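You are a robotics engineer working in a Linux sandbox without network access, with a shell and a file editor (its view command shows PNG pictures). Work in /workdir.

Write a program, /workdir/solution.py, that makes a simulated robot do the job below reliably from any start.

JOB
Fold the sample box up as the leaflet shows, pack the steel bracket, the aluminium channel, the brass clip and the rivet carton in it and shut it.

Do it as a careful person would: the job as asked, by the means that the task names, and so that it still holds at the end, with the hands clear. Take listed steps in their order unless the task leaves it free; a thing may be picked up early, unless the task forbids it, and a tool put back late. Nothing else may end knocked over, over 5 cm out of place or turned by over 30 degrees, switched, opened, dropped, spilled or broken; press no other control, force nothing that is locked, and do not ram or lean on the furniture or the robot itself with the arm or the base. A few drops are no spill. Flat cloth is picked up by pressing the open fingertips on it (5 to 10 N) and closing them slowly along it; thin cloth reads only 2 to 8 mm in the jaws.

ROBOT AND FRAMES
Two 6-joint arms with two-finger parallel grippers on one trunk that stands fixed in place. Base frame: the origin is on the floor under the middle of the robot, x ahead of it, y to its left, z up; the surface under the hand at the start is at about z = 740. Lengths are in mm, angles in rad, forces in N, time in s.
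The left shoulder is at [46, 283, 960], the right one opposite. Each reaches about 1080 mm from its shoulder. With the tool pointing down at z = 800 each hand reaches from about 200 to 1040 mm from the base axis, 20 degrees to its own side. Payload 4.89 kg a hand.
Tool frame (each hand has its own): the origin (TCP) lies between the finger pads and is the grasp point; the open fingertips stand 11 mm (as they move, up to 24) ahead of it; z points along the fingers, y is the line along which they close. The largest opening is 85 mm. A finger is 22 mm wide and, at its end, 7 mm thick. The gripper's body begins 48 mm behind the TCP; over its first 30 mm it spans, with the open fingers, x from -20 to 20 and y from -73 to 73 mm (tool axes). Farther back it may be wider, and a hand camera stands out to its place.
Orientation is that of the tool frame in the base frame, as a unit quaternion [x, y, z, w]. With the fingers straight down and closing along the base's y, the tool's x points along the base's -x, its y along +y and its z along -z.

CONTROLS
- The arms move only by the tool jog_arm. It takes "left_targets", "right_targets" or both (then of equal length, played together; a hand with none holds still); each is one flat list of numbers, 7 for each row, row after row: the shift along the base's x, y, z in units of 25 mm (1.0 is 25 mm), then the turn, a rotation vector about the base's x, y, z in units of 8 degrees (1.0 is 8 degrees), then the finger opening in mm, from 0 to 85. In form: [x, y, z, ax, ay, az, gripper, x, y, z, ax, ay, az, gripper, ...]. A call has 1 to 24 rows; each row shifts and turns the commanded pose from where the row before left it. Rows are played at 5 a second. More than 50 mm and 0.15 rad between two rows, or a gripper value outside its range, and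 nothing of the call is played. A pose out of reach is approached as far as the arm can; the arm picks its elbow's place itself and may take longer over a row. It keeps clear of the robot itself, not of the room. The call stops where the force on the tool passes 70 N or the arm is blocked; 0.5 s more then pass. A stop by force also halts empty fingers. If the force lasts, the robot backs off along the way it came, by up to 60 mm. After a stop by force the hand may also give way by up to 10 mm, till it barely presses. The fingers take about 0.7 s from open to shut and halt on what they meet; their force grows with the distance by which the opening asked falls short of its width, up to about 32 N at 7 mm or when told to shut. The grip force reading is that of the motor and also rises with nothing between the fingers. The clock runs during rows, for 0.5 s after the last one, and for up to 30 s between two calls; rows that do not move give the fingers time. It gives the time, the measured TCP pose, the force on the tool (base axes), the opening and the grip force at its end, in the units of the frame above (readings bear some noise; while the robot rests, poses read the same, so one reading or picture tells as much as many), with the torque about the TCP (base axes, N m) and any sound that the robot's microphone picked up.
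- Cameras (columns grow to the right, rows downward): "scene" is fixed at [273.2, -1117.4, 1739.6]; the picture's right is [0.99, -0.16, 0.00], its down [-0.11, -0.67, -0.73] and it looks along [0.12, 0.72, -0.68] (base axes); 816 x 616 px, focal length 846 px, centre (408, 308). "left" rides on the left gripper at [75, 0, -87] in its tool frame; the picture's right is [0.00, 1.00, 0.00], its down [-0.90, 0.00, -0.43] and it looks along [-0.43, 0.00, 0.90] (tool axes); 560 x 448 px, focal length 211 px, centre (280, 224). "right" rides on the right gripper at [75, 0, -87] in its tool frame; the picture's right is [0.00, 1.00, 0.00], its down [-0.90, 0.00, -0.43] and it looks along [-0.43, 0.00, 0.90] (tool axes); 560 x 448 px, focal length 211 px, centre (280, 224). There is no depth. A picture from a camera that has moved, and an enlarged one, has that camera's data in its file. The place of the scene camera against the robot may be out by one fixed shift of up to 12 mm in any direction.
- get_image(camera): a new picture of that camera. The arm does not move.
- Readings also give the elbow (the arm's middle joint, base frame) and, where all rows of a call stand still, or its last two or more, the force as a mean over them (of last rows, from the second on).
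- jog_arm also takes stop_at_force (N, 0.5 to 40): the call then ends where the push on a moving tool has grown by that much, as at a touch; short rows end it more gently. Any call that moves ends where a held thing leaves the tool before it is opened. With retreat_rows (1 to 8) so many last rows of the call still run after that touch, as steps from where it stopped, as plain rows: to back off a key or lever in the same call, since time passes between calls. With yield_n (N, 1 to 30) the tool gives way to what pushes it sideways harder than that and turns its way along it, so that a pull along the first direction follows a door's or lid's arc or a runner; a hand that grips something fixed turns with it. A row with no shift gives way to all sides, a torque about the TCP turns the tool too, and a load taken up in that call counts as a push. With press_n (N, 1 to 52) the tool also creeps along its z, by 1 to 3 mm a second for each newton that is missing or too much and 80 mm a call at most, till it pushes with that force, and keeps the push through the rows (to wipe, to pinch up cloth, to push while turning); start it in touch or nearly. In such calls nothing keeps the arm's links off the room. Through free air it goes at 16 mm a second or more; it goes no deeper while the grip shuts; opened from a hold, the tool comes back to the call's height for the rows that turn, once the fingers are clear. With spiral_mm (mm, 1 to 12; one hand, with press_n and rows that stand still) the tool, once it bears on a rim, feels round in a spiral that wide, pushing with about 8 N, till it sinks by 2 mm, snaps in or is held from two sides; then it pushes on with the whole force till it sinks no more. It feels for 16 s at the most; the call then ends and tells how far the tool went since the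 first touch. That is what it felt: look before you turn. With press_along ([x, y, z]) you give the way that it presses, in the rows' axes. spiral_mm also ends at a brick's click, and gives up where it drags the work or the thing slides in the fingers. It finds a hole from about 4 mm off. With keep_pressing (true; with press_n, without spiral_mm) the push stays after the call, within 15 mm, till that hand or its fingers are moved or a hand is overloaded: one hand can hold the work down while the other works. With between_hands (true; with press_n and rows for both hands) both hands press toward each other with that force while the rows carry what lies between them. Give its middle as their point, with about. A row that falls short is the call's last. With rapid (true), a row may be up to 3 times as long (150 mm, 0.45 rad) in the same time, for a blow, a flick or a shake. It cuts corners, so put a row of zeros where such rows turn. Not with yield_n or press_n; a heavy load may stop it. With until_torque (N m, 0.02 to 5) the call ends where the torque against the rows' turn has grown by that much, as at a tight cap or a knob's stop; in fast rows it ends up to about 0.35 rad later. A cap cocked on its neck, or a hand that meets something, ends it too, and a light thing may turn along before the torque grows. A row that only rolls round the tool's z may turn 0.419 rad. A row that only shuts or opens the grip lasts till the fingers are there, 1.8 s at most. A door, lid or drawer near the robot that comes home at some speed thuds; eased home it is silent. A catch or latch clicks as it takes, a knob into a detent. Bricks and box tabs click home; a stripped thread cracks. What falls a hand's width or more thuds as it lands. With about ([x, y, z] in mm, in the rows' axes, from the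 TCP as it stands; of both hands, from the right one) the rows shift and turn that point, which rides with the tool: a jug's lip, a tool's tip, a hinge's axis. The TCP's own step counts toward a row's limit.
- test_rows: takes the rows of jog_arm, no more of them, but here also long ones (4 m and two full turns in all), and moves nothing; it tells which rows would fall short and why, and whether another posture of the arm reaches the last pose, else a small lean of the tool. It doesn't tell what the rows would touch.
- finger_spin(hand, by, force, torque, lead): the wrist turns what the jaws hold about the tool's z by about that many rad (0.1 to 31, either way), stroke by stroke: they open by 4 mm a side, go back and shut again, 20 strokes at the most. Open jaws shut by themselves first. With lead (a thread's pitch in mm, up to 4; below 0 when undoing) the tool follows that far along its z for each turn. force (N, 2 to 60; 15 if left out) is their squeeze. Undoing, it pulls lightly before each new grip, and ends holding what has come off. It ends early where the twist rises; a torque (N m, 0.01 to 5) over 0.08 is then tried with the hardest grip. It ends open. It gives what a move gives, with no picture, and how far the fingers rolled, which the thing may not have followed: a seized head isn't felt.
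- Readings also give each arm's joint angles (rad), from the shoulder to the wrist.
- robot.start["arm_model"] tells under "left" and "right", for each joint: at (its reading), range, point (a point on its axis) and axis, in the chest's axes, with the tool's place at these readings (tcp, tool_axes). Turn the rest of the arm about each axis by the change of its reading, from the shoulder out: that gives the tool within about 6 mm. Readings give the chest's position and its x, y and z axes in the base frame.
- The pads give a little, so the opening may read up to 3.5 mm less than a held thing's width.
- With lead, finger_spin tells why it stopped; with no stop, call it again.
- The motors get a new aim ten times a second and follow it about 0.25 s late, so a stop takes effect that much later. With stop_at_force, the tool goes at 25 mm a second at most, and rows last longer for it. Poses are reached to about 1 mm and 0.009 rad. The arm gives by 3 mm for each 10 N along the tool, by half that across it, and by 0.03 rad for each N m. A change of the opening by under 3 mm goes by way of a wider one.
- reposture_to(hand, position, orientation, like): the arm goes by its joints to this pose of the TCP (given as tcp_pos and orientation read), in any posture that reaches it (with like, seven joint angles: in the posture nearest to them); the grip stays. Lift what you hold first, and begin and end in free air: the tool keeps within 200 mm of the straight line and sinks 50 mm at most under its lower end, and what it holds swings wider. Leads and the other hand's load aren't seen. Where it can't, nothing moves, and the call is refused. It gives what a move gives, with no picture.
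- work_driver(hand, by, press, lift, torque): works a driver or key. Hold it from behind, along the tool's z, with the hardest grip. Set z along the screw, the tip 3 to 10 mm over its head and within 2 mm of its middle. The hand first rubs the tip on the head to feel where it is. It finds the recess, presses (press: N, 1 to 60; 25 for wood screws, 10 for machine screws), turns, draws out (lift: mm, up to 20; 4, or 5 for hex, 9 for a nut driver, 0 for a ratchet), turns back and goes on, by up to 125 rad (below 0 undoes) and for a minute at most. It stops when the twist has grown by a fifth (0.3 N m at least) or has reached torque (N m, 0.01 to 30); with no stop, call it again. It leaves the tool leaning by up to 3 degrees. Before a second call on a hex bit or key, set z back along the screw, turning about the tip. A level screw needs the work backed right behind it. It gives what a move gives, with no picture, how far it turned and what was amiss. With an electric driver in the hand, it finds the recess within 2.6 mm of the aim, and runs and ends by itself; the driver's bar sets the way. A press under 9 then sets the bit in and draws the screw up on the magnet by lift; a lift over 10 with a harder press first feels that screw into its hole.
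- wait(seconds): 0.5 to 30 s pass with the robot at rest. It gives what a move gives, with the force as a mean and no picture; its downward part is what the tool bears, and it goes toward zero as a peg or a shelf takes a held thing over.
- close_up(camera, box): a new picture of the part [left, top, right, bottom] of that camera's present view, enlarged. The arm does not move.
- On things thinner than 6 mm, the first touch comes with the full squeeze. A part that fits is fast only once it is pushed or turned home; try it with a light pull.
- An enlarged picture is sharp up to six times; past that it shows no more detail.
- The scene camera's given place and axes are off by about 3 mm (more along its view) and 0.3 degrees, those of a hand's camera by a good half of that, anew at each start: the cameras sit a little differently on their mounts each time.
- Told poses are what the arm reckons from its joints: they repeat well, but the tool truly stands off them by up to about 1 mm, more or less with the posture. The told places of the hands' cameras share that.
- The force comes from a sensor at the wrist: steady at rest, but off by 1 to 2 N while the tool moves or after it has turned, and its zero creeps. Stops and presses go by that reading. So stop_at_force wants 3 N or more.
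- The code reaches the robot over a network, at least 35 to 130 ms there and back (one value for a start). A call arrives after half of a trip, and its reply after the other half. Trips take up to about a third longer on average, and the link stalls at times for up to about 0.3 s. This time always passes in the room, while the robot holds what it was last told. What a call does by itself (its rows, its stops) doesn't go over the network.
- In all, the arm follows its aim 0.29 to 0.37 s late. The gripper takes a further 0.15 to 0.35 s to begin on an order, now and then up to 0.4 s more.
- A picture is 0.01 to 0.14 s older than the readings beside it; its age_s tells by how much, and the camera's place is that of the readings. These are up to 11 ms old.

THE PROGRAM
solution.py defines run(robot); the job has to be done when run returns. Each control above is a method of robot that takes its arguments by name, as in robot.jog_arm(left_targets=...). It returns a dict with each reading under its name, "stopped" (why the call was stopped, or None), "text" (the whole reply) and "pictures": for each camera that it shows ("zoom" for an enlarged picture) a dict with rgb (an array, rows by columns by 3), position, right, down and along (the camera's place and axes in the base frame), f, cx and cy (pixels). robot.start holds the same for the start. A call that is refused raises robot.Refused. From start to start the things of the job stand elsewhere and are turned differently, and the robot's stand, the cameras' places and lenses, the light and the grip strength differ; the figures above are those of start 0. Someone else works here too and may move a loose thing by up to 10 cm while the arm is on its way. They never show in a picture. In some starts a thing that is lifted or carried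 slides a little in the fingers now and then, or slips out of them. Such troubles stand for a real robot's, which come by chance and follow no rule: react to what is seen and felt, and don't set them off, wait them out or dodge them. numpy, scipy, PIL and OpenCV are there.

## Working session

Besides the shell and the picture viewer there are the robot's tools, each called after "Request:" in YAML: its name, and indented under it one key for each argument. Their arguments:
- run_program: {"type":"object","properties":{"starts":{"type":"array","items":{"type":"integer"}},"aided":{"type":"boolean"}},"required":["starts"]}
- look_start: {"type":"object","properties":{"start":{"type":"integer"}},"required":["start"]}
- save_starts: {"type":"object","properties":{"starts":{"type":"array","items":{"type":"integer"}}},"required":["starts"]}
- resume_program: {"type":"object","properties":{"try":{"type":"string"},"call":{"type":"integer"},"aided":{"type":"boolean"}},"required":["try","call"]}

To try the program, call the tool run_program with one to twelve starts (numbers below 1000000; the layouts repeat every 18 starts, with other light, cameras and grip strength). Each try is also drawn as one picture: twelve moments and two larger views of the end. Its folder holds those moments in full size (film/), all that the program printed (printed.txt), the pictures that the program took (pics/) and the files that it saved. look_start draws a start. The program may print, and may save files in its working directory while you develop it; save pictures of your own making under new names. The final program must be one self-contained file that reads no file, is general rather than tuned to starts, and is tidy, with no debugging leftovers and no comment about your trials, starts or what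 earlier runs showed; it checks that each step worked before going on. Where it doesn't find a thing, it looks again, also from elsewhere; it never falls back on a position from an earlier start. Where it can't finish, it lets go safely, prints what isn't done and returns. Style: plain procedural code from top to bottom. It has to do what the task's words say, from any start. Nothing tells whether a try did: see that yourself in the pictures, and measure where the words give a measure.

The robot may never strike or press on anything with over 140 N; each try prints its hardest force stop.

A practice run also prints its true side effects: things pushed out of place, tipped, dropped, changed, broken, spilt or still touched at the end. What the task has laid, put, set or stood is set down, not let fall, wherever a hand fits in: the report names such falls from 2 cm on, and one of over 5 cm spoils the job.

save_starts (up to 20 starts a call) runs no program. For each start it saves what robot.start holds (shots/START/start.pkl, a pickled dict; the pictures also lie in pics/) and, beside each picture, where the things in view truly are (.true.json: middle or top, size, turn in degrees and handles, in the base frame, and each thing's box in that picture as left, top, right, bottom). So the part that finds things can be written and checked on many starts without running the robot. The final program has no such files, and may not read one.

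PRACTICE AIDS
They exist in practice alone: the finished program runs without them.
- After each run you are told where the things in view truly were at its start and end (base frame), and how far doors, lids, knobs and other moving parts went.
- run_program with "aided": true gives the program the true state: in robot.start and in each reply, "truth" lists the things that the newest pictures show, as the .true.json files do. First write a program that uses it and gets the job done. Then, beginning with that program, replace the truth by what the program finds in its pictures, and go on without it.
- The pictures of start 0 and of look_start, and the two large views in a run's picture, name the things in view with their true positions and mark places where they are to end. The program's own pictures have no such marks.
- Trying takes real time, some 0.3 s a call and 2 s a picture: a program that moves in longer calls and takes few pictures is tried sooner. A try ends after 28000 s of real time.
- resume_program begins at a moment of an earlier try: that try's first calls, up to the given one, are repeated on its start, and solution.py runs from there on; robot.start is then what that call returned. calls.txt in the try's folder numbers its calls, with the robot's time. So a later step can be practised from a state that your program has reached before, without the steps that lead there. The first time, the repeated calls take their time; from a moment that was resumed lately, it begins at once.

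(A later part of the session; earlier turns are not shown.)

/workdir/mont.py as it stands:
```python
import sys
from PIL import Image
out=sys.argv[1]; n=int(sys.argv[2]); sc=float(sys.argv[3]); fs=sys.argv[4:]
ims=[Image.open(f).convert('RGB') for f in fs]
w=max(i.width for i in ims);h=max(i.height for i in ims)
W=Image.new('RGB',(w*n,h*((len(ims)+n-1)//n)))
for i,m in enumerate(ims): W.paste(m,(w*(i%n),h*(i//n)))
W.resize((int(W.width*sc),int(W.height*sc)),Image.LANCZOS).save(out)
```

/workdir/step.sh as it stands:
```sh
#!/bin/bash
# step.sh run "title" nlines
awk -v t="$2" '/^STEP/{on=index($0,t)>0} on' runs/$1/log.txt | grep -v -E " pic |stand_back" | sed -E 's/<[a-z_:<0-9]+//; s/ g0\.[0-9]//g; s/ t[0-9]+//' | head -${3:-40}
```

```bash
cd /workdir; grep -E "SURVEY|STEP|PLAN| T |!" runs/040_start3/log.txt | cut -c1-170; ./step.sh 040_start3 "front wall" 40 | grep fold_front;  ./step.sh 040_start3 "back wall" 40 | grep -E "raise|grip"; ls runs/040_start3/pics/*.png | wc -l; ls runs/040_start3/pics/ | grep png | tr '\n' ' '
```

```text
   T  far front ear=95; near front ear=95; flap=30; far side=87; far back ear=-37;
SURVEY 3 box(469,-165,-2.7) err(1.0,-2.2,0.3) tilt0 flap:25/30
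STEP 3 fold and lock the front wall
   T  near side=87; near back ear=-40;
   ! heard: click, click
   T  wall top=94; far front ear=90; front wall=89; inner wall=86; near front ear=90; far side=90;
SURVEY 31 box(470,-167,-2.7) err(1.8,-2.2,0.3) tilt0 far front ear:95/90 near front ear:95/90 flap:25/30 inner wall:90/86
STEP 31 fold in the far back ear
   T  near side=90;
   T  far back ear=96;
SURVEY 42 box(471,-167,-2.7) err(2.3,-2.2,0.3) tilt0 far front ear:95/90 near front ear:95/90 flap:25/30 inner wall:90/86
STEP 42 fold in the near back ear
SURVEY 53 box(473,-167,-1.9) err(3.0,-1.7,0.1) tilt0 far front ear:95/90 near front ear:95/90 flap:25/30 near back ear:95/-40 inner wall:90/86
STEP 53 fold up the back wall
   T  flap=26; near back ear=95; lid=17; back wall=78;
   T  flap=31; lid=2;
SURVEY 69 box(475,-162,-2.2) err(3.1,-2.2,-0.2) tilt0 far front ear:95/90 near front ear:95/90 flap:25/31 inner wall:90/86 back wall:15/78
STEP 69 fold in the far wing
   T  back wall=15;
   T  far wing=94;
SURVEY 90 box(474,-162,-2.2) err(2.1,-1.2,0.8) tilt0 far front ear:95/90 near front ear:95/90 flap:25/31 inner wall:90/86 far wing:101/94
STEP 90 fold in the near wing
   T  near wing=97;
SURVEY 110 box(478,-163,-2.5) err(2.2,-1.7,0.4) tilt0 far front ear:95/90 near front ear:95/90 flap:25/31 inner wall:90/86 far wing:101/94
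STEP 110 fold in the flap
   T  flap=56;
SURVEY 125 box(477,-163,-2.4) err(1.4,-2.2,0.6) tilt0 far front ear:95/90 near front ear:95/90 inner wall:90/86 far wing:101/94
19 fold_front:570 l(-0.3,117.0,96.2) e(-0.4,0.4,0.3) F(-0.1,2.1,-0.8)
20 fold_front:571 l(-0.1,62.1,56.5) e(-0.2,-0.9,2.5) F(0.1,1.0,3.2)
21 fold_front:572 l(-0.2,64.3,58.6) e(-0.1,-1.5,2.6) F(-2.6,0.8,0.6) r(0.1,-40.5,19.3) e(0.2,-0.6,-0.8) F(-0.4,0.6,-1.6)
22 fold_front:573 r(0.2,-0.3,4.1) e(0.2,-0.5,9.9) F(-6.6,0.1,29.7)
23 fold_front:574 l(-0.2,69.9,8.3) e(-0.2,-0.9,2.0) F(-2.1,0.9,0.6) g35.9
24 fold_front:575 l(-0.2,83.0,22.1) e(-0.3,0.0,-3.9) F(-3.8,3.0,-16.8) g9.6
25 fold_front:577 l(2.4,82.8,11.4) e(2.1,-0.3,9.0) F(-4.3,9.2,11.0) g9.1
26 fold_front:578 l(-0.3,80.6,62.5) e(-0.4,-0.3,0.5) F(-3.5,1.4,-2.8)
27 fold_front:579 l(0.0,78.9,49.7) e(-0.1,-2.0,12.7) F(-9.8,3.9,25.0)
28 fold_front:580 l(-0.1,80.3,110.5) e(-0.2,-0.6,0.5) F(-3.5,1.3,-3.2)
54 grip_flap:606 r(-0.6,-337.1,95.5) e(-0.5,-0.2,2.2) F(-0.4,0.1,-1.2) g46.3
57 grip_flap:608 r(0.2,-351.6,26.3) e(0.2,-0.0,1.6) F(-0.5,0.6,-0.9) g46.3
58 grip_flap:609 r(0.2,-314.8,13.0) e(0.2,-0.8,1.7) F(-0.3,-0.0,-0.8) g6.5
59 grip_flap:610 r(-0.1,-315.1,15.4) e(-0.1,0.3,2.7) F(0.7,1.9,3.1) g3.9
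60 raise_back:627 l(-79.5,-1.7,52.2) e(1.9,-1.2,10.7) F(-5.0,-0.2,23.4)
61 raise_back:628 r(0.7,-61.9,235.0) e(0.5,1.9,5.3) F(1.9,-1.0,3.9) g3.1
62 raise_back:629 l(-79.5,-1.9,52.2) e(2.0,-1.4,10.7) F(-6.5,2.3,23.5) r(0.5,-62.0,235.1) e(0.3,1.8,5.4) F(1.8,-1.2,4.4) g3.1
64 raise_back:631 r(-0.3,-313.0,33.8) e(-0.4,0.7,1.2) F(1.0,3.8,-1.2) g3.1
31
148_left.png 149_right.png 151_left.png 152_right.png 180_left.png 181_right.png 183_left.png 184_right.png 192_left.png 193_right.png 196_left.png 197_right.png 205_left.png 206_right.png 208_left.png 209_right.png 217_zoom.png 222_left.png 223_right.png 225_left.png 226_right.png 245_left.png 246_right.png 248_left.png 249_right.png 267_left.png 268_right.png 270_left.png 271_right.png 283_left.png 284_right.png 
```

```bash
cd /workdir/runs/040_start3/pics && python3 ../../../mont.py /workdir/pics/a.png 3 1 148_left.png 183_left.png 197_right.png 226_right.png 283_left.png 284_right.png; python3 ../../../mont.py /workdir/pics/b.png 1 0.8 217_zoom.png
```

```text
(no output)
```

View /workdir/pics/a.png

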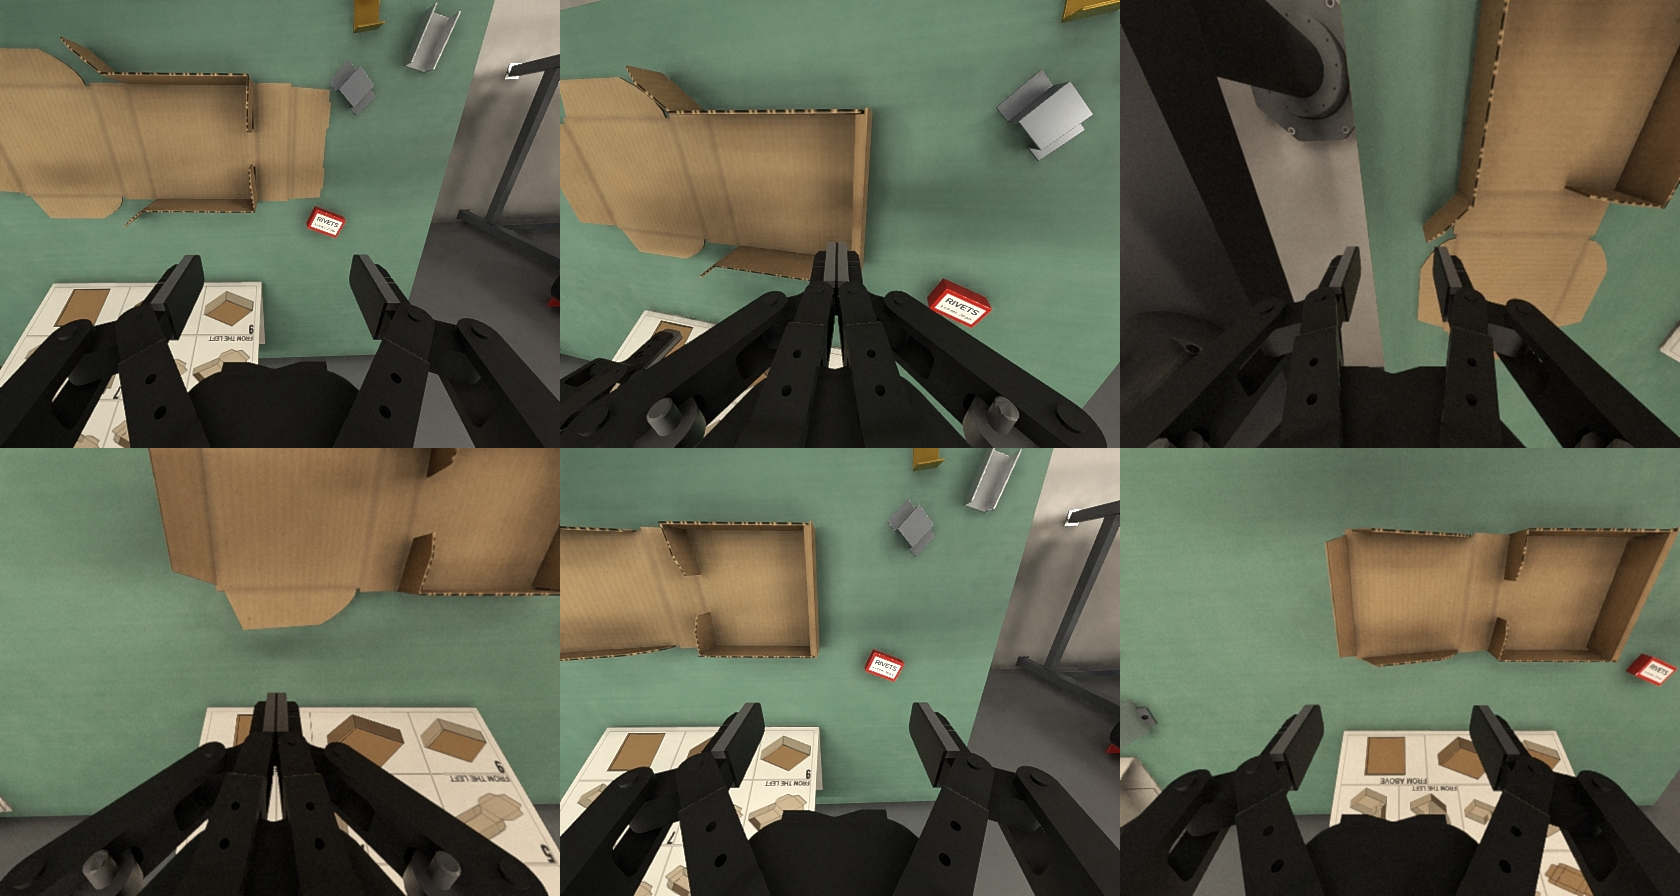

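View /workdir/pics/b.png

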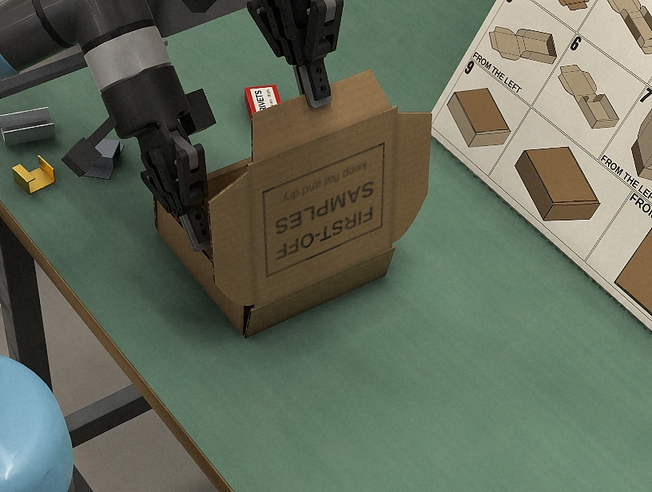

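```bash
cd /workdir && cat mk.sh && wc -l parts/*.py && cat parts/1_head.py parts/2_move.py parts/3_see.py
```

```text
#!/bin/bash
cd /workdir; cat parts/[0-9]_*.py > main.py; python3 -m pyflakes main.py 2>/dev/null; python3 -c "import ast;ast.parse(open('main.py').read())"
   67 parts/1_head.py
  129 parts/2_move.py
  100 parts/3_see.py
  120 parts/4_place.py
  243 parts/5_fold.py
   48 parts/7_run.py
  707 total
"""Fold the sample box as its leaflet shows, pack four things in it and shut it.

Lengths are in mm and angles in degrees. The box frame lies on the table under the middle of the
box's floor: X points to the side wall far from the robot, Y to the front wall and Z up.
"""
import re
from collections import namedtuple
from types import SimpleNamespace

import cv2
import numpy as np
from scipy.spatial.transform import Rotation

HANDS = ('left', 'right')
SHOULDER = {'left': np.array([60, 420]), 'right': np.array([60, -420])}
REACH = (265, 880)  # level distance of a wrist from its shoulder
NEAREST_X = 240  # keeps a low hand off the robot's stand
TABLE = 740.0
UP = np.array([0, 0, 1.0])
TIP = np.array([0, 0, 24.0])  # shut fingertips in the tool frame
HOVER = 110
ATTEMPTS = 4

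CARD = 3.0  # thickness; the hinges lie halfway up
MAP_ORIGIN = np.array([100, -950])  # the map of the table has one cell for each mm
MAP_SIZE = (900, 1450)


def mirrored(*half):
    return list(half) + [(-x, y) for x, y in reversed(half)]


# Panels of the flat blank: (parent, point on the hinge, way out from the hinge, outline).
PANELS = {
    'floor': (None, None, None, mirrored((81.5, -86.6), (81.5, 86.6))),
    'front wall': ('floor', (0, 86.6), (0, 1), mirrored((83.3, 86.6), (83.3, 134.6))),
    'wall top': ('front wall', (0, 134.6), (0, 1), mirrored((79, 134.6), (79, 141.4))),
    'inner wall': ('wall top', (0, 141.4), (0, 1), mirrored((79, 141.4), (76.5, 189.3))),
    'back wall': ('floor', (0, -86.6), (0, -1), mirrored((81.7, -86.6), (81.7, -134.7))),
    'lid': ('back wall', (0, -134.7), (0, -1), mirrored((78, -134.7), (78, -298))),
    'flap': ('lid', (0, -298), (0, -1), mirrored((72, -298), (61, -338))),
}
SIDES = {'far': 1, 'near': -1}
for side, sign in SIDES.items():
    for part, parent, *shape in (
            ('side', 'floor', (81.5, 0), (1, 0), [(81.5, -84), (130, -84), (130, 84), (81.5, 84)]),
            ('front ear', side + ' side', (106, 83.5), (0, 1),
             [(84.8, 83.5), (128.3, 83.5), (128.3, 123.5), (118, 143.5), (84.8, 143.5)]),
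            ('back ear', side + ' side', (106, -83.5), (0, -1),
             [(84.8, -83.5), (128.3, -83.5), (128.3, -119), (118, -139), (84.8, -139)]),
            ('wing', 'lid', (77.3, -228), (1, 0),
             [(78, -141), (86, -143), (93, -148), (102, -159), (117.5, -186), (117.5, -276), (78, -291)])):
        PANELS[f'{side} {part}'] = (parent, *(np.multiply(points, (sign, 1)) for points in shape))

# What is known so far. `aim` holds each hand's commanded (position, turn, opening); `box` holds
# the box's x, y and yaw in the base frame and the angle of each panel against its parent.
now = SimpleNamespace(robot=None, reply=None, aim={}, box={}, views=[], bare=None, clicks=0)


class Setback(Exception):
    """A step went wrong and may be tried again."""


class GiveUp(Exception):
    """The job cannot be finished."""


# ---------------------------------------------------------------- frames and the box's shape

def cos(angle):
    return np.cos(np.radians(angle))


def sin(angle):
    return np.sin(np.radians(angle))


def spin(angle, axis='z'):
    return Rotation.from_euler(axis, angle, degrees=True)


def to_base(points, box=None):
    box = box or now.box
    return spin(box['yaw']).apply(points) + (box['x'], box['y'], TABLE)


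def to_box(points):
    return spin(-now.box['yaw']).apply(np.subtract(points, (now.box['x'], now.box['y'], TABLE)))


def folded(name, points, box=None):
    """Where points of a panel of the flat blank stand in the box frame, as the box is folded."""
    box = box or now.box
    points = np.array(points, float)
    while name != 'floor':
        parent, hinge, out, _ = PANELS[name]
        out = np.array([*out, 0])
        along = ((points - (*hinge, 0)) @ out)[..., None]
        above = points[..., 2:] - CARD / 2
        c, s = cos(box[name]) - 1, sin(box[name])
        points = points + (along * c - above * s) * out + (along * s + above * c) * UP
        name = parent
    return points


# ---------------------------------------------------------------- moving the hands

def tool(yaw=0, lean=0, toward=0):
    """Fingers down, closing along Y turned by `yaw`, with the wrist leaning `toward` a bearing."""
    tilt = Rotation.from_rotvec(np.radians(lean) * np.array([-sin(toward), cos(toward), 0]))
    return tilt * spin(yaw) * spin(180, 'y')


def reach(opening):
    """How far the fingertips stand ahead of the TCP."""
    return float(np.interp(opening, (0, 20, 40, 60, 85), (24, 23.7, 22, 18.7, 11.5)))


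def pose(point, turn, opening=0, at=TIP, rows=1):
    """A waypoint that puts the tool's point `at` on `point` of the box frame, in `rows` at least."""
    return to_base(np.subtract(point, turn.apply(at))), spin(now.box['yaw']) * turn, opening, rows


def measured(hand):
    return np.array(now.reply[hand + '_tcp_pos']), Rotation.from_quat(now.reply[hand + '_orientation'])


def fingertip(hand, at=TIP):
    position, turn = measured(hand)
    return to_box(position + turn.apply(at))


def force(hand):
    return spin(-now.box['yaw']).apply(now.reply[hand + '_ft_force'])


def raised(hand, height=HOVER, rows=1):
    """The waypoint straight above the hand with its fingertips at `height` at least."""
    position, turn, opening = now.aim[hand]
    short = height - to_box(position + turn.apply(TIP))[2]
    return position + max(short, 0) * UP, turn, opening, rows


def interpolate(paths):
    """Cut the hands' waypoints into rows that are short enough and played together."""
    rows = {hand: [now.aim[hand]] for hand in paths}
    for index in range(max(map(len, paths.values()))):
        count, legs = 1, {}
        for hand, path in paths.items():
            start, start_turn, _ = rows[hand][-1]
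            position, turn, opening, least = path[index] if index < len(path) else (*rows[hand][-1], 1)
            shift, twist = position - start, (turn * start_turn.inv()).as_rotvec()
            legs[hand] = start, start_turn, shift, twist, opening
            count = max(count, least, int(np.ceil(max(np.linalg.norm(shift) / 45, np.linalg.norm(twist) / 0.14))))
        for hand, (start, start_turn, shift, twist, opening) in legs.items():
            rows[hand] += [(start + shift * share, Rotation.from_rotvec(twist * share) * start_turn, opening)
                           for share in np.arange(1, count + 1) / count]
    return {hand: path[1:] for hand, path in rows.items()}


def move(touch=None, **paths):
    """Take the hands through their waypoints. With `touch` (N), end at a touch and tell if there was one."""
    rows = interpolate(paths)
    while any(rows.values()):
        call = {'stop_at_force': touch} if touch else {}
        for hand, path in rows.items():
            call[hand + '_targets'] = targets = []
            for position, turn, opening in path[:24]:
                shift = (position - now.aim[hand][0]) / 25
                twist = np.degrees((turn * now.aim[hand][1].inv()).as_rotvec()) / 8
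                targets += map(float, (*shift, *twist, opening))
                now.aim[hand] = position, turn, opening
        now.reply = now.robot.jog_arm(**call)
        now.clicks += ''.join(re.findall('heard:.*', now.reply['text'])).count('click')
        reason = now.reply['stopped']
        if not reason:
            rows = {hand: path[24:] for hand, path in rows.items()}
            continue
        # A stop resets the aim of both hands, so a hand that was pressing has to be told again.
        row = re.search(r'in row (\d+)', now.reply['text'])
        played = int(row.group(1)) - 1 if row else 24
        rest = {hand: [(*aim, 1) for aim in rows.get(hand, [])[played:] or [now.aim[hand]]] for hand in HANDS}
        now.aim = {hand: (*measured(hand), now.aim[hand][2]) for hand in HANDS}
        if 'left the tool' in reason:
            rows = interpolate(rest)
        elif touch and 'as was asked' in reason:
            return True
        else:
            raise Setback(reason)
    return False


def wait(seconds):
    now.reply = now.robot.wait(seconds=seconds)


# ---------------------------------------------------------------- seeing

def look(camera):
    """Take a picture, lay it on the map of the table and sort its cells into table, card and other."""
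    picture = now.robot.get_image(camera=camera)['pictures'][camera]
    level = np.log(cv2.GaussianBlur(picture['rgb'].astype(np.float32), (0, 0), 0.7) + 4)
    tint = level[..., ::2] - level[..., 1:2]
    green = np.array([-0.22, -0.15])
    for spread in (0.16, 0.1, 0.08):
        alike = np.linalg.norm(tint - green, axis=2) < spread
        green = np.median(tint[alike], axis=0) if alike.mean() > 0.01 else green
    tint = (tint - green).astype(np.float32)
    brownness, offness = tint @ (2.15, -0.79), np.abs(tint @ (0.34, 0.94))
    evidence = np.clip((brownness - 0.5) * 4, -1, 1) * (offness < 0.11) * (np.abs(brownness - 0.5) < 1)

    row, column = np.indices(evidence.shape)
    down, across = (row - picture['cy']) / picture['f'], np.abs(column - picture['cx']) / picture['f']
    fingers = (down > 0.05) & (level.max(axis=2) < np.log(45)) if camera in HANDS else down > np.inf
    clear = cv2.dilate(fingers.astype(np.uint8), np.ones((25, 25), np.uint8)) == 0

    eye = np.array(picture['position']) - (*MAP_ORIGIN, TABLE)
    lens = np.array([[picture['f'], 0, picture['cx'] - 0.5], [0, picture['f'], picture['cy'] - 0.5], [0, 0, 1]])
    axes = np.array([picture['right'], picture['down'], picture['along']])
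    rays = np.dstack([column, row, np.ones_like(row)]) @ np.linalg.inv(lens).T @ axes
    clear &= rays[..., 2] < -0.4 * np.linalg.norm(rays, axis=2)
    to_picture = lens @ axes @ np.column_stack([(1, 0, 0), (0, 1, 0), -eye])

    def laid(image):
        return cv2.warpPerspective(image.astype(np.float32), to_picture, MAP_SIZE,
                                   flags=cv2.INTER_LINEAR | cv2.WARP_INVERSE_MAP)

    return SimpleNamespace(eye=eye, seen=laid(clear) > 0.99, card=laid(evidence * clear), tint=laid(tint),
                           light=laid(level.mean(axis=2)))


def cast(view, points):
    """The map cells in front of which the view sees points of the base frame."""
    points = points - (*MAP_ORIGIN, TABLE)
    depth = np.maximum(view.eye[2] - points[..., 2:], 20)
    return view.eye[:2] + (points[..., :2] - view.eye[:2]) * view.eye[2] / depth


def corners(box):
    return [to_base(folded(name, [(*point, z) for point in panel[3] for z in (0, CARD)], box), box)
            for name, panel in PANELS.items()]


def silhouette(view, panels):
    mask = np.zeros(MAP_SIZE[::-1], np.uint8)
    for points in panels:
        cv2.fillConvexPoly(mask, cv2.convexHull(np.round(cast(view, points) * 16).astype(np.int32)), 1, shift=4)
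    return mask


def match(views, box):
    """How much more card than table the views show where the box would be."""
    panels = corners(box)
    masks = [silhouette(view, panels) for view in views]
    return sum(cv2.mean(view.card, mask)[0] * cv2.countNonZero(mask) for view, mask in zip(views, masks))


def fit(views, box, angles=()):
    """Shift and turn the box, and bend the named panels, till it matches the views best."""
    best = match(views, box)
    for step in (16, 4, 1.5, 0.5):
        improved = True
        while improved:
            improved = False
            changes = [{'x': 1}, {'y': 1}, {'yaw': 0.3}, {'yaw': 0.3, 'x': -0.6}] + [{name: 1} for name in angles]
            for change in changes:
                for size in (step, -step):
                    trial = {**box, **{key: box[key] + size * share for key, share in change.items()}}
                    score = match(views, trial)
                    if score > best + 1:
                        box, best, improved = trial, score, True
                        break
    return box


def misfit(views):
    """The area (mm²) of table that shows where the box is taken to be."""
    panels = corners(now.box)
    return max(np.sum((view.card < -0.5) & (cv2.erode(silhouette(view, panels), np.ones((13, 13), np.uint8)) > 0))
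               for view in views)


def find_blank(views):
    """The pose of the flat blank, from the largest patch of card."""
    card = cv2.morphologyEx(np.uint8(sum(view.card for view in views) > 0.5), cv2.MORPH_OPEN, np.ones((9, 9), np.uint8))
    card = cv2.morphologyEx(card, cv2.MORPH_CLOSE, np.ones((9, 9), np.uint8))
    patches = cv2.findContours(card, cv2.RETR_EXTERNAL, cv2.CHAIN_APPROX_SIMPLE)[0]
    if not patches:
        return now.box
    middle, size, angle = cv2.minAreaRect(max(patches, key=cv2.contourArea))
    x, y = middle + MAP_ORIGIN
    yaw = (angle + (90 if size[0] > size[1] else 0) + 90) % 180 - 90
    guesses = [{**now.box, 'x': x - 74 * sin(a), 'y': y + 74 * cos(a), 'yaw': a} for a in (yaw, yaw - np.copysign(180, yaw))]
    return fit(views, max(guesses, key=lambda box: match(views, box)))
```

```bash
cd /workdir && cat parts/4_place.py parts/5_fold.py parts/7_run.py
```

```text
def stand_back(height=250):
    """Lift both hands clear and take them to where their cameras overlook the box."""
    paths = {}
    for hand, y in zip(HANDS, (120, -230)):
        lookout = pose((40, y, height), tool(), 85, at=(0, 0, 0), rows=2)
        paths[hand] = [raised(hand, rows=3), lookout, lookout]
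    move(**paths)


def chart():
    """Note where the newest views show bare table or the box, and where anything else."""
    panels = corners(now.box)
    seen, taken = False, False
    for view in now.views:
        box = cv2.dilate(silhouette(view, panels), np.ones((13, 13), np.uint8)) > 0
        seen, taken = seen | view.seen, taken | (view.seen & (view.card > -0.5) & ~box)
    now.bare = np.where(seen, ~taken, now.bare)


def survey(*angles):
    """Measure the box's pose and the angles of the named panels; look again from higher up if need be."""
    for height in (250, 250, 380, 250):
        stand_back(height)
        now.views, before = [look(hand) for hand in HANDS], now.box
        now.box = fit(now.views, fit(now.views, before), angles)
        still = np.hypot(now.box['x'] - before['x'], now.box['y'] - before['y']) < 30
        if still and match(now.views, now.box) > 40000:
            return chart()
    raise GiveUp('the box is not to be seen')


def find_box():
    """Rise above everything on the table and search it for the flat blank."""
    now.box = {**dict.fromkeys(PANELS, 0.0), 'x': 0, 'y': 0, 'yaw': 0}
    now.bare = np.zeros(MAP_SIZE[::-1], bool)
    move(**{hand: [raised(hand, 340)] for hand in HANDS})
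    for x, y in ((400, -150), (500, -350), (500, 100)):
        now.box.update(x=x, y=y, yaw=0)
        stand_back(380)
        now.views = [look(hand) for hand in HANDS]
        now.box = find_blank(now.views)
        if match(now.views, now.box) > 90000 and abs(now.box['yaw']) < 75:
            return chart()
    raise GiveUp('no flat box lies on the table the way that the arms can fold it')


# ---------------------------------------------------------------- making room

def distance_inside(mask):
    """For each cell, how far it lies inside the mask; below zero outside."""
    inside, outside = (cv2.distanceTransform(np.uint8(part), cv2.DIST_L2, 5) for part in (mask, ~mask))
    return inside - outside


def table_top():
    bare = cv2.morphologyEx(np.uint8(now.bare), cv2.MORPH_OPEN, np.ones((25, 25), np.uint8))
    outline = max(cv2.findContours(bare, cv2.RETR_EXTERNAL, cv2.CHAIN_APPROX_SIMPLE)[0], key=cv2.contourArea)
    return cv2.fillConvexPoly(np.zeros_like(bare), cv2.convexHull(outline), 1) > 0


def box_outline():
    """Points round the box as seen from straight above, in the box frame."""
    above = SimpleNamespace(eye=np.array([0, 0, 1e6]))
    cells = cv2.findContours(silhouette(above, corners(now.box)), cv2.RETR_EXTERNAL, cv2.CHAIN_APPROX_NONE)[0]
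    return [to_box((*cell + MAP_ORIGIN, TABLE))[:2] for cell in np.vstack(cells)[::25, 0]]


def best_place(steps):
    """The (x, y, yaw) of the box that best suits the first of the steps, or None if it lies well enough."""
    table = table_top()
    things = cv2.morphologyEx(np.uint8(table & ~now.bare), cv2.MORPH_OPEN, np.ones((13, 13), np.uint8))
    to_edge, to_things = distance_inside(table), distance_inside(things == 0)
    here = np.array([now.box['x'], now.box['y'], now.box['yaw']])
    places = np.vstack([here, np.mgrid[-180:181:6, -180:181:10, -18:19:3].reshape(3, -1).T + (*here[:2], 0)])
    stages = [here + share * (places - here) for share in (0.3, 0.6, 1)]
    stages = [(stage[:, 0], stage[:, 1], cos(stage[:, 2]), sin(stage[:, 2])) for stage in stages]

    def spot(point, stage=-1):
        x, y, c, s = stages[stage]
        return np.column_stack([x + point[0] * c - point[1] * s, y + point[0] * s + point[1] * c])

    def lack(distances, point, radius, stage=-1):
        column, row = np.clip(spot(point, stage) - MAP_ORIGIN, 0, np.subtract(MAP_SIZE, 1)).astype(int).T
        return np.maximum(radius - distances[row, column], 0) ** 2

    cost = 0.3 * np.linalg.norm(places[:, :2] - here[:2], axis=1) + (places[:, 2] / 6) ** 4
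    for point in box_outline():
        cost += lack(to_edge, point, 5) / 10 + lack(to_things, point, 15)
        cost += lack(to_things, point, 3, 0) + lack(to_things, point, 3, 1)
    for step in steps:
        strain = sum(lack(to_things, (x, y), radius) for x, y, radius in step.room)
        for hand, point in zip(HANDS, step.hands):
            stretch = np.linalg.norm(spot(point) - SHOULDER[hand], axis=1)
            beyond = np.max([REACH[0] - stretch, stretch - REACH[1], NEAREST_X - spot(point)[:, 0]], axis=0)
            strain = strain + lack(to_edge, point, 22) + np.maximum(beyond, 0) ** 2
        cost += strain if step is steps[0] else np.minimum(strain / 20, 30)
    return places[np.argmin(cost)] if cost[0] > cost.min() + 100 else None


def slide_box(place):
    """Draw the box over the table to another place by its flap."""
    angle = grip_flap()
    start = np.array([now.box['x'], now.box['y'], now.box['yaw']])
    path = []
    for share in np.linspace(0, 1, 16):
        now.box.update(zip(('x', 'y', 'yaw'), start + share * (place - start)))
        path.append(on_flap(angle + 0.5))
    move(right=path)
    release_flap(angle + 0.5)


def make_room(steps):
    for _ in range(3):
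        place = best_place(steps)
        if place is None:
            return
        slide_box(place)
        survey()


# ---------------------------------------------------------------- folding

def confirm_box():
    if misfit([look(hand) for hand in HANDS]) > 1000:
        raise Setback('the box has been moved')


def other(hand):
    return HANDS[1 - HANDS.index(hand)]


def edge_grip(hand, name):
    """The turn of the tool, and its point, with which the side of the shut fingers meets a panel's edge."""
    out = PANELS[name][2]
    turn = tool(0 if out[0] else 90 if hand == 'left' else -90)
    return turn, TIP + turn.inv().apply((-10 * out[0], -10 * out[1], 0))


def beside(hand, name, distance, z, rows=1):
    """The waypoint with the side of the shut fingertips so far out from a panel's hinge."""
    _, hinge, out, _ = PANELS[name]
    turn, contact = edge_grip(hand, name)
    return pose((*(hinge + distance * np.array(out)), z), turn, at=contact, rows=rows)


def pin(hand, name, width, spot, lean):
    """Bring a hand over a panel's edge and lay the other hand's fingertips on `spot` of the parent panel."""
    holder, top = other(hand), folded(PANELS[name][0], (*spot, CARD))
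    hover = HOVER + 1.5 * top[2]
    move(**{hand: [beside(hand, name, width + 6, z) for z in (hover + 60, hover)],
            holder: [pose((*top[:2], z), lean) for z in (hover + 60, hover)]})
    confirm_box()
    move(**{holder: [pose(top + 10 * UP, lean), pose((*spot, 5), lean, rows=1 + int(top[2] / 8))]})
    move(**{hand: [beside(hand, name, width + 6, 7, rows=4)]})


def pry(hand, name, width, spot, lean, press, push, strokes=(35,)):
    """Break the crease of a panel that lies on the table, and return how far the box gave way.

    The other hand pins the parent panel at `spot`, aiming `press` mm into it. The fingers push on
    the panel's edge with `push` newtons and lift it by friction, to each angle of `strokes` in
    turn. A short first stroke leaves the edge proud of the table, which gives the next a surer hold.
    """
    hinge, out = (np.array([*vector, 0]) for vector in PANELS[name][1:3])
    contact = edge_grip(hand, name)[1]

    def at(distance, z, rows=1):
        return beside(hand, name, distance, z, rows)

    pin(hand, name, width, spot, lean)
    if not move(**{hand: [at(width + 6, -4, 8)]}, touch=3):
        raise Setback('no table under the fingers')
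    floor, idle = fingertip(hand)[2], force(hand)
    move(**{hand: [at(width + 6, floor + 2), at(width + 3, floor + 1)],
            other(hand): [pose((*spot, CARD - press), lean, rows=4)]})

    # A push along the arm makes the hand rise or sink a little.
    outward = now.aim[hand][0][:2] - SHOULDER[hand]
    sag = -0.1 * spin(now.box['yaw']).apply(out)[:2] @ outward / np.linalg.norm(outward)
    distance, z = width - 6, floor + 0.6 + 9 * sag
    move(**{hand: [at(distance, z, 4)]})
    for _ in range(4):
        missing = push - (force(hand) - idle) @ out
        if missing < 2:
            break
        step = np.clip(missing / 1.4, 1, 5)
        distance, z = distance - step, z + floor + 0.6 - fingertip(hand, contact)[2] + 1.4 * step * sag
        move(**{hand: [at(distance, z, 2)]})
    edge = (fingertip(hand, contact) - hinge) @ out
    give = edge - width + 0.5

    def arc(angles):
        return [at(give + (distance - give) * cos(a), z + width * sin(a)) for a in angles]

    for top in strokes:
        move(**{hand: [at(edge + 0.3, floor + 0.6, 2), at(edge + 0.3, floor - 1.5, 2)]})
        move(**{hand: [at(distance, z - 1, 3)]})
        move(**{hand: arc(a for a in (0.5, 1.5, 3, 5, 8, 12, 16, 21, 27, 35) if a <= top)})
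        if top < strokes[-1]:
            move(**{hand: arc(np.linspace(top, 2.5, 6)) + [at(edge + 1.5, z + width * sin(2), 3)]})
    return give


def push_up(name, width, give, angle=90):
    """Get well under a panel's raised edge and push the panel up to `angle`."""
    def at(distance, z):
        return beside('right', name, give + distance, z)

    move(right=[at(width - 2, width / 2), at(width + 5, 10), at(width + 4, 2.5)])
    move(right=[at((width - 4) * cos(a), width * min(sin(a) - 0.2, 0.72))
                for a in (15, 22, 30, 38, 46, 55, 65, 78, 90) if a <= angle])


def crease(name, give, radius, angle, seconds):
    """Bend a standing panel well past where it is to stay, and ease it back."""
    def at(a):
        return beside('right', name, give + radius * cos(a) + 1.5 * sin(a), 1.5 + radius * sin(a) - 1.5 * cos(a))

    move(right=[at(a) for a in np.linspace(100, angle, 7)])
    wait(seconds)
    move(right=[at(a) for a in np.linspace(angle - 15, 0.4 * angle, 5)])
    move(right=[raised('right', 80)])


def fold_side(side):
    sign, name = SIDES[side], side + ' side'
    give = pry('right', name, 48.5, (-50 * sign, 0), tool(0, 36, 90 + 19 * sign), press=11, push=15)
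    push_up(name, 48.5, give)
    crease(name, give, 36, 165, 8)
    now.box.update({name: 92, side + ' front ear': -38, side + ' back ear': -38})
    survey(name, side + ' front ear', side + ' back ear')
    return now.box[name] > 75


def fold_ear(side, end):
    """Sweep an ear round its hinge with one finger and pinch it against its side wall."""
    sign, name = SIDES[side], f'{side} {end} ear'
    if end == 'front':
        hand, way, spot, lean = 'left', 1, np.array([0, -50, CARD]), tool(0, 35, -90)
    else:
        hand, way, spot, lean = 'right', -1, np.array([0, 82, 51]), tool(0, 12, 90)
    holder, turn = other(hand), tool(90 * way)

    def at(x, y, z, opening=45, rows=1):
        return pose((sign * (x + opening / 2), way * y, z), turn, opening, (0, 0, reach(opening)), rows)

    def pinch(opening, z, rows):
        return at(85 - opening, 60, z, opening, rows)

    move(**{hand: [at(124, 93, HOVER + 50), at(124, 93, HOVER)], holder: [pose((*spot[:2], HOVER), lean)]})
    confirm_box()
    move(**{holder: [pose(spot + 9 * UP, lean), pose(spot - 6 * UP, lean, rows=3)]})
    move(**{hand: [at(124, 93, 9, rows=4), at(112, 122, 9), at(88, 140, 9), at(64, 134, 10), at(51, 115, 14, rows=2),
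                   at(52, 94, 19, rows=2), at(57, 80, 22), at(62, 62, 22)]})
    move(**{hand: [pinch(30, 22, 2), pinch(20, 22, 2), pinch(12, 22, 3)]})
    wait(1)
    move(**{hand: [pinch(22, 22, 3), pinch(30, 22, 2), pinch(30, HOVER, 2)]})
    now.box[name] = 95
    survey(side + ' side')
    return True


def fold_front():
    """Raise the front wall, roll it over the ears and press its tabs into the slots."""
    lean = tool(0, 35, -90)
    give = pry('left', 'front wall', 101.4, (0, -40), lean, press=7, push=8, strokes=(8, 35))

    def over(a, radius):
        return beside('left', 'front wall', give + radius * cos(a) + 1.5 * sin(a), 49.5 + radius * sin(a) - 1.5 * cos(a))

    def astride(opening, z, outside, rows=1):
        return pose((0, outside - opening / 2, z), tool(), opening, (0, 0, reach(opening)), rows)

    move(left=[beside('left', 'front wall', give + 95 * cos(a), 3 + 95 * sin(a)) for a in (45, 55, 65, 78)])
    move(left=[over(90, 40)] + [over(a, 38) for a in (105, 120, 135)] + [over(a, 34) for a in (150, 165, 175)])
    move(left=[pose((0, 66, 56), tool())], right=[raised('right', 20)])
    move(right=[pose((0, 0, 12), lean), pose((0, 0, -6), lean, rows=3)])
    move(left=[astride(36, 57, 92, 4), astride(36, 45, 90), astride(36, 8, 89, 6)])
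    move(left=[astride(30, 8, 89, 2), astride(24, 9, 89, 2), astride(18, 11, 89, 2), astride(12, 14, 89, 2),
               astride(3, 18, 84.5, 2), astride(3, 26, 84.5, 4)])
    move(left=[astride(3, 15, 84.5, 2), astride(3, 6, 84.5, 6), astride(7, 6, 86.5, 4), astride(7, 2.5, 86.5, 4)])
    move(left=[astride(24, 10, 95, 4), astride(24, 62, 95), astride(0, 62, 81, 4)])
    move(left=[astride(0, 42, 81, 3), astride(0, 37, 81, 3)])
    move(left=[raised('left', rows=3)])
    now.box.update({'front wall': 90, 'wall top': 90, 'inner wall': 90, 'far side': 90, 'near side': 90})
    survey('front wall')
    return now.clicks >= 2 and now.box['front wall'] > 75


def on_flap(angle, opening=0, away=0, rows=1):
    """The waypoint with the lower finger under the flap, while the back wall and lid stand at `angle`."""
    point = spin(-angle, 'x').apply((0, -229 - opening / 15 - away, 7.5 if opening else 11)) + (0, -86.6, 1.5)
    return pose(point, tool(0, 50 - 0.85 * angle, -90), opening, (0, -opening / 2, reach(opening)), rows)


def lid_slope():
    end = folded('lid', (0, -298, 1.5))
    return np.degrees(np.arctan2(max(end[2] - 1.5, 0), -86.6 - end[1]))


def grip_flap():
    """Pinch the flap, after turning it up just enough for a handle if it lies flat; return the lid's slope."""
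    if now.box['flap'] < 10:
        give = pry('right', 'flap', 40, (0, -190), tool(0, 32, 90), press=13, push=17)
        push_up('flap', 40, give, 65)
        move(right=[beside('right', 'flap', 50, 25)])
        now.box['flap'] = 30
        survey()
    angle = lid_slope()
    move(right=[pose((0, -370, 220), tool(0, 25, -90), 46), on_flap(angle + 15, 46, 50)])
    confirm_box()
    move(right=[on_flap(angle, 46, 50, 4)])
    move(right=[on_flap(angle, 46, rows=4)] + [on_flap(angle, opening) for opening in range(42, 5, -4)])
    move(right=[on_flap(angle, rows=5)])
    if now.reply['right_opening'] < 0.6:
        now.box['flap'] = 0
        raise Setback('the fingers missed the flap')
    return angle


def release_flap(angle):
    position, turn, _, _ = on_flap(angle)
    move(right=[on_flap(angle), (position, turn, 16, 4), (position - turn.apply(40 * UP), turn, 24, 3)])
    move(right=[raised('right', 220)])


def raise_back():
    """Swing the back wall up against the ears, then ease it back so that the lid's wings can be creased."""
    lean = tool(0, 45, 90)
    start = grip_flap()
    move(left=[pose((-81.5, 0, HOVER), lean), pose((-81.5, 0, 57), lean), pose((-81.5, 0, 41), lean, rows=3)])
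    move(right=[on_flap(angle) for angle in np.linspace(start + 3, 93, 14)])
    wait(1)
    zoom((0, -80, 80), 230)
    move(right=[on_flap(angle) for angle in np.linspace(88, 5, 14)])
    release_flap(18)
    now.box.update({'back wall': 15, 'lid': 0})
    survey('back wall', 'lid')
    return lid_slope() > 5


def fold_wing(side):
    sign, name = SIDES[side], side + ' wing'
    give = pry('right', name, 40.2, (-42 * sign, -222), tool(0, 37, 90 + 15 * sign), press=14, push=17)
    push_up(name, 40.2, give)
    crease(name, give, 28, 174, 2)
    now.box[name] = 95
    survey(name, 'back wall', 'lid')
    return now.box[name] > 75


def fold_flap():
    """Crease the flap only so far that it will still spring against the front wall and hold the lid."""
    spot, lean = (0, -190), tool(0, 30, 90)
    pin('right', 'flap', 46, spot, lean)
    move(left=[pose((*spot, CARD - 10), lean, rows=4)])
    push_up('flap', 40, -2)
    crease('flap', -2, 28, 100, 1)
    now.box['flap'] = 53
    survey('flap', 'back wall', 'lid')
    return True


# ---------------------------------------------------------------- the job

# `hands` are the places (X, Y) that are hardest to reach for the left and the right hand;
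# `room` lists circles (X, Y, radius) that have to be free of other things.
Step = namedtuple('Step', 'title action arguments hands room')
STEPS = [
    Step('fold up the far side', fold_side, ['far'], [(-90, 150), (146, 0)], [(130, 0, 85)]),
    Step('fold up the near side', fold_side, ['near'], [(90, 150), (-146, 0)], [(-140, 0, 30), (80, 65, 65)]),
    Step('fold in the far front ear', fold_ear, ['far', 'front'], [(147, 93), (0, -200)], [(120, 105, 72)]),
    Step('fold in the near front ear', fold_ear, ['near', 'front'], [(-147, 93), (0, -200)], [(-120, 105, 72)]),
    Step('fold and lock the front wall', fold_front, [], [(0, 204), (0, -200)], [(0, 195, 36)]),
    Step('fold in the far back ear', fold_ear, ['far', 'back'], [(0, 130), (147, -93)], [(120, -105, 72)]),
    Step('fold in the near back ear', fold_ear, ['near', 'back'], [(0, 130), (-147, -93)], [(-120, -105, 72)]),
    Step('fold up the back wall', raise_back, [], [(0, -57), (0, -354)], [(0, -370, 70)]),
    Step('fold in the far wing', fold_wing, ['far'], [(-83, -67), (134, -228)], [(115, -228, 87)]),
    Step('fold in the near wing', fold_wing, ['near'], [(83, -67), (-134, -228)], [(-128, -228, 30), (75, -155, 65)]),
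    Step('fold in the flap', fold_flap, [], [(0, -57), (0, -360)], [(0, -360, 50)]),
]


def carry_out(steps):
    """Do the first of the steps, trying again while it has not worked."""
    step = steps[0]
    for _ in range(ATTEMPTS):
        try:
            make_room(steps)
            if step.action(*step.arguments):
                return
            print(f'Could not {step.title} yet.')
        except Setback as setback:
            print(f'Setback while trying to {step.title}: {setback}')
            survey()
    raise GiveUp(f'could not {step.title}')


def run(robot):
    now.robot, now.reply, now.clicks = robot, robot.start, 0
    now.aim = {hand: (*measured(hand), 85) for hand in HANDS}
    steps = list(STEPS)
    try:
        find_box()
        survey()
        while steps:
            carry_out(steps)
            steps.pop(0)
        print('The box is folded, packed and shut.')
    except (GiveUp, Setback, robot.Refused) as reason:
        print(f'Stopped: {reason}. Not done:', ', '.join(step.title for step in steps))
```

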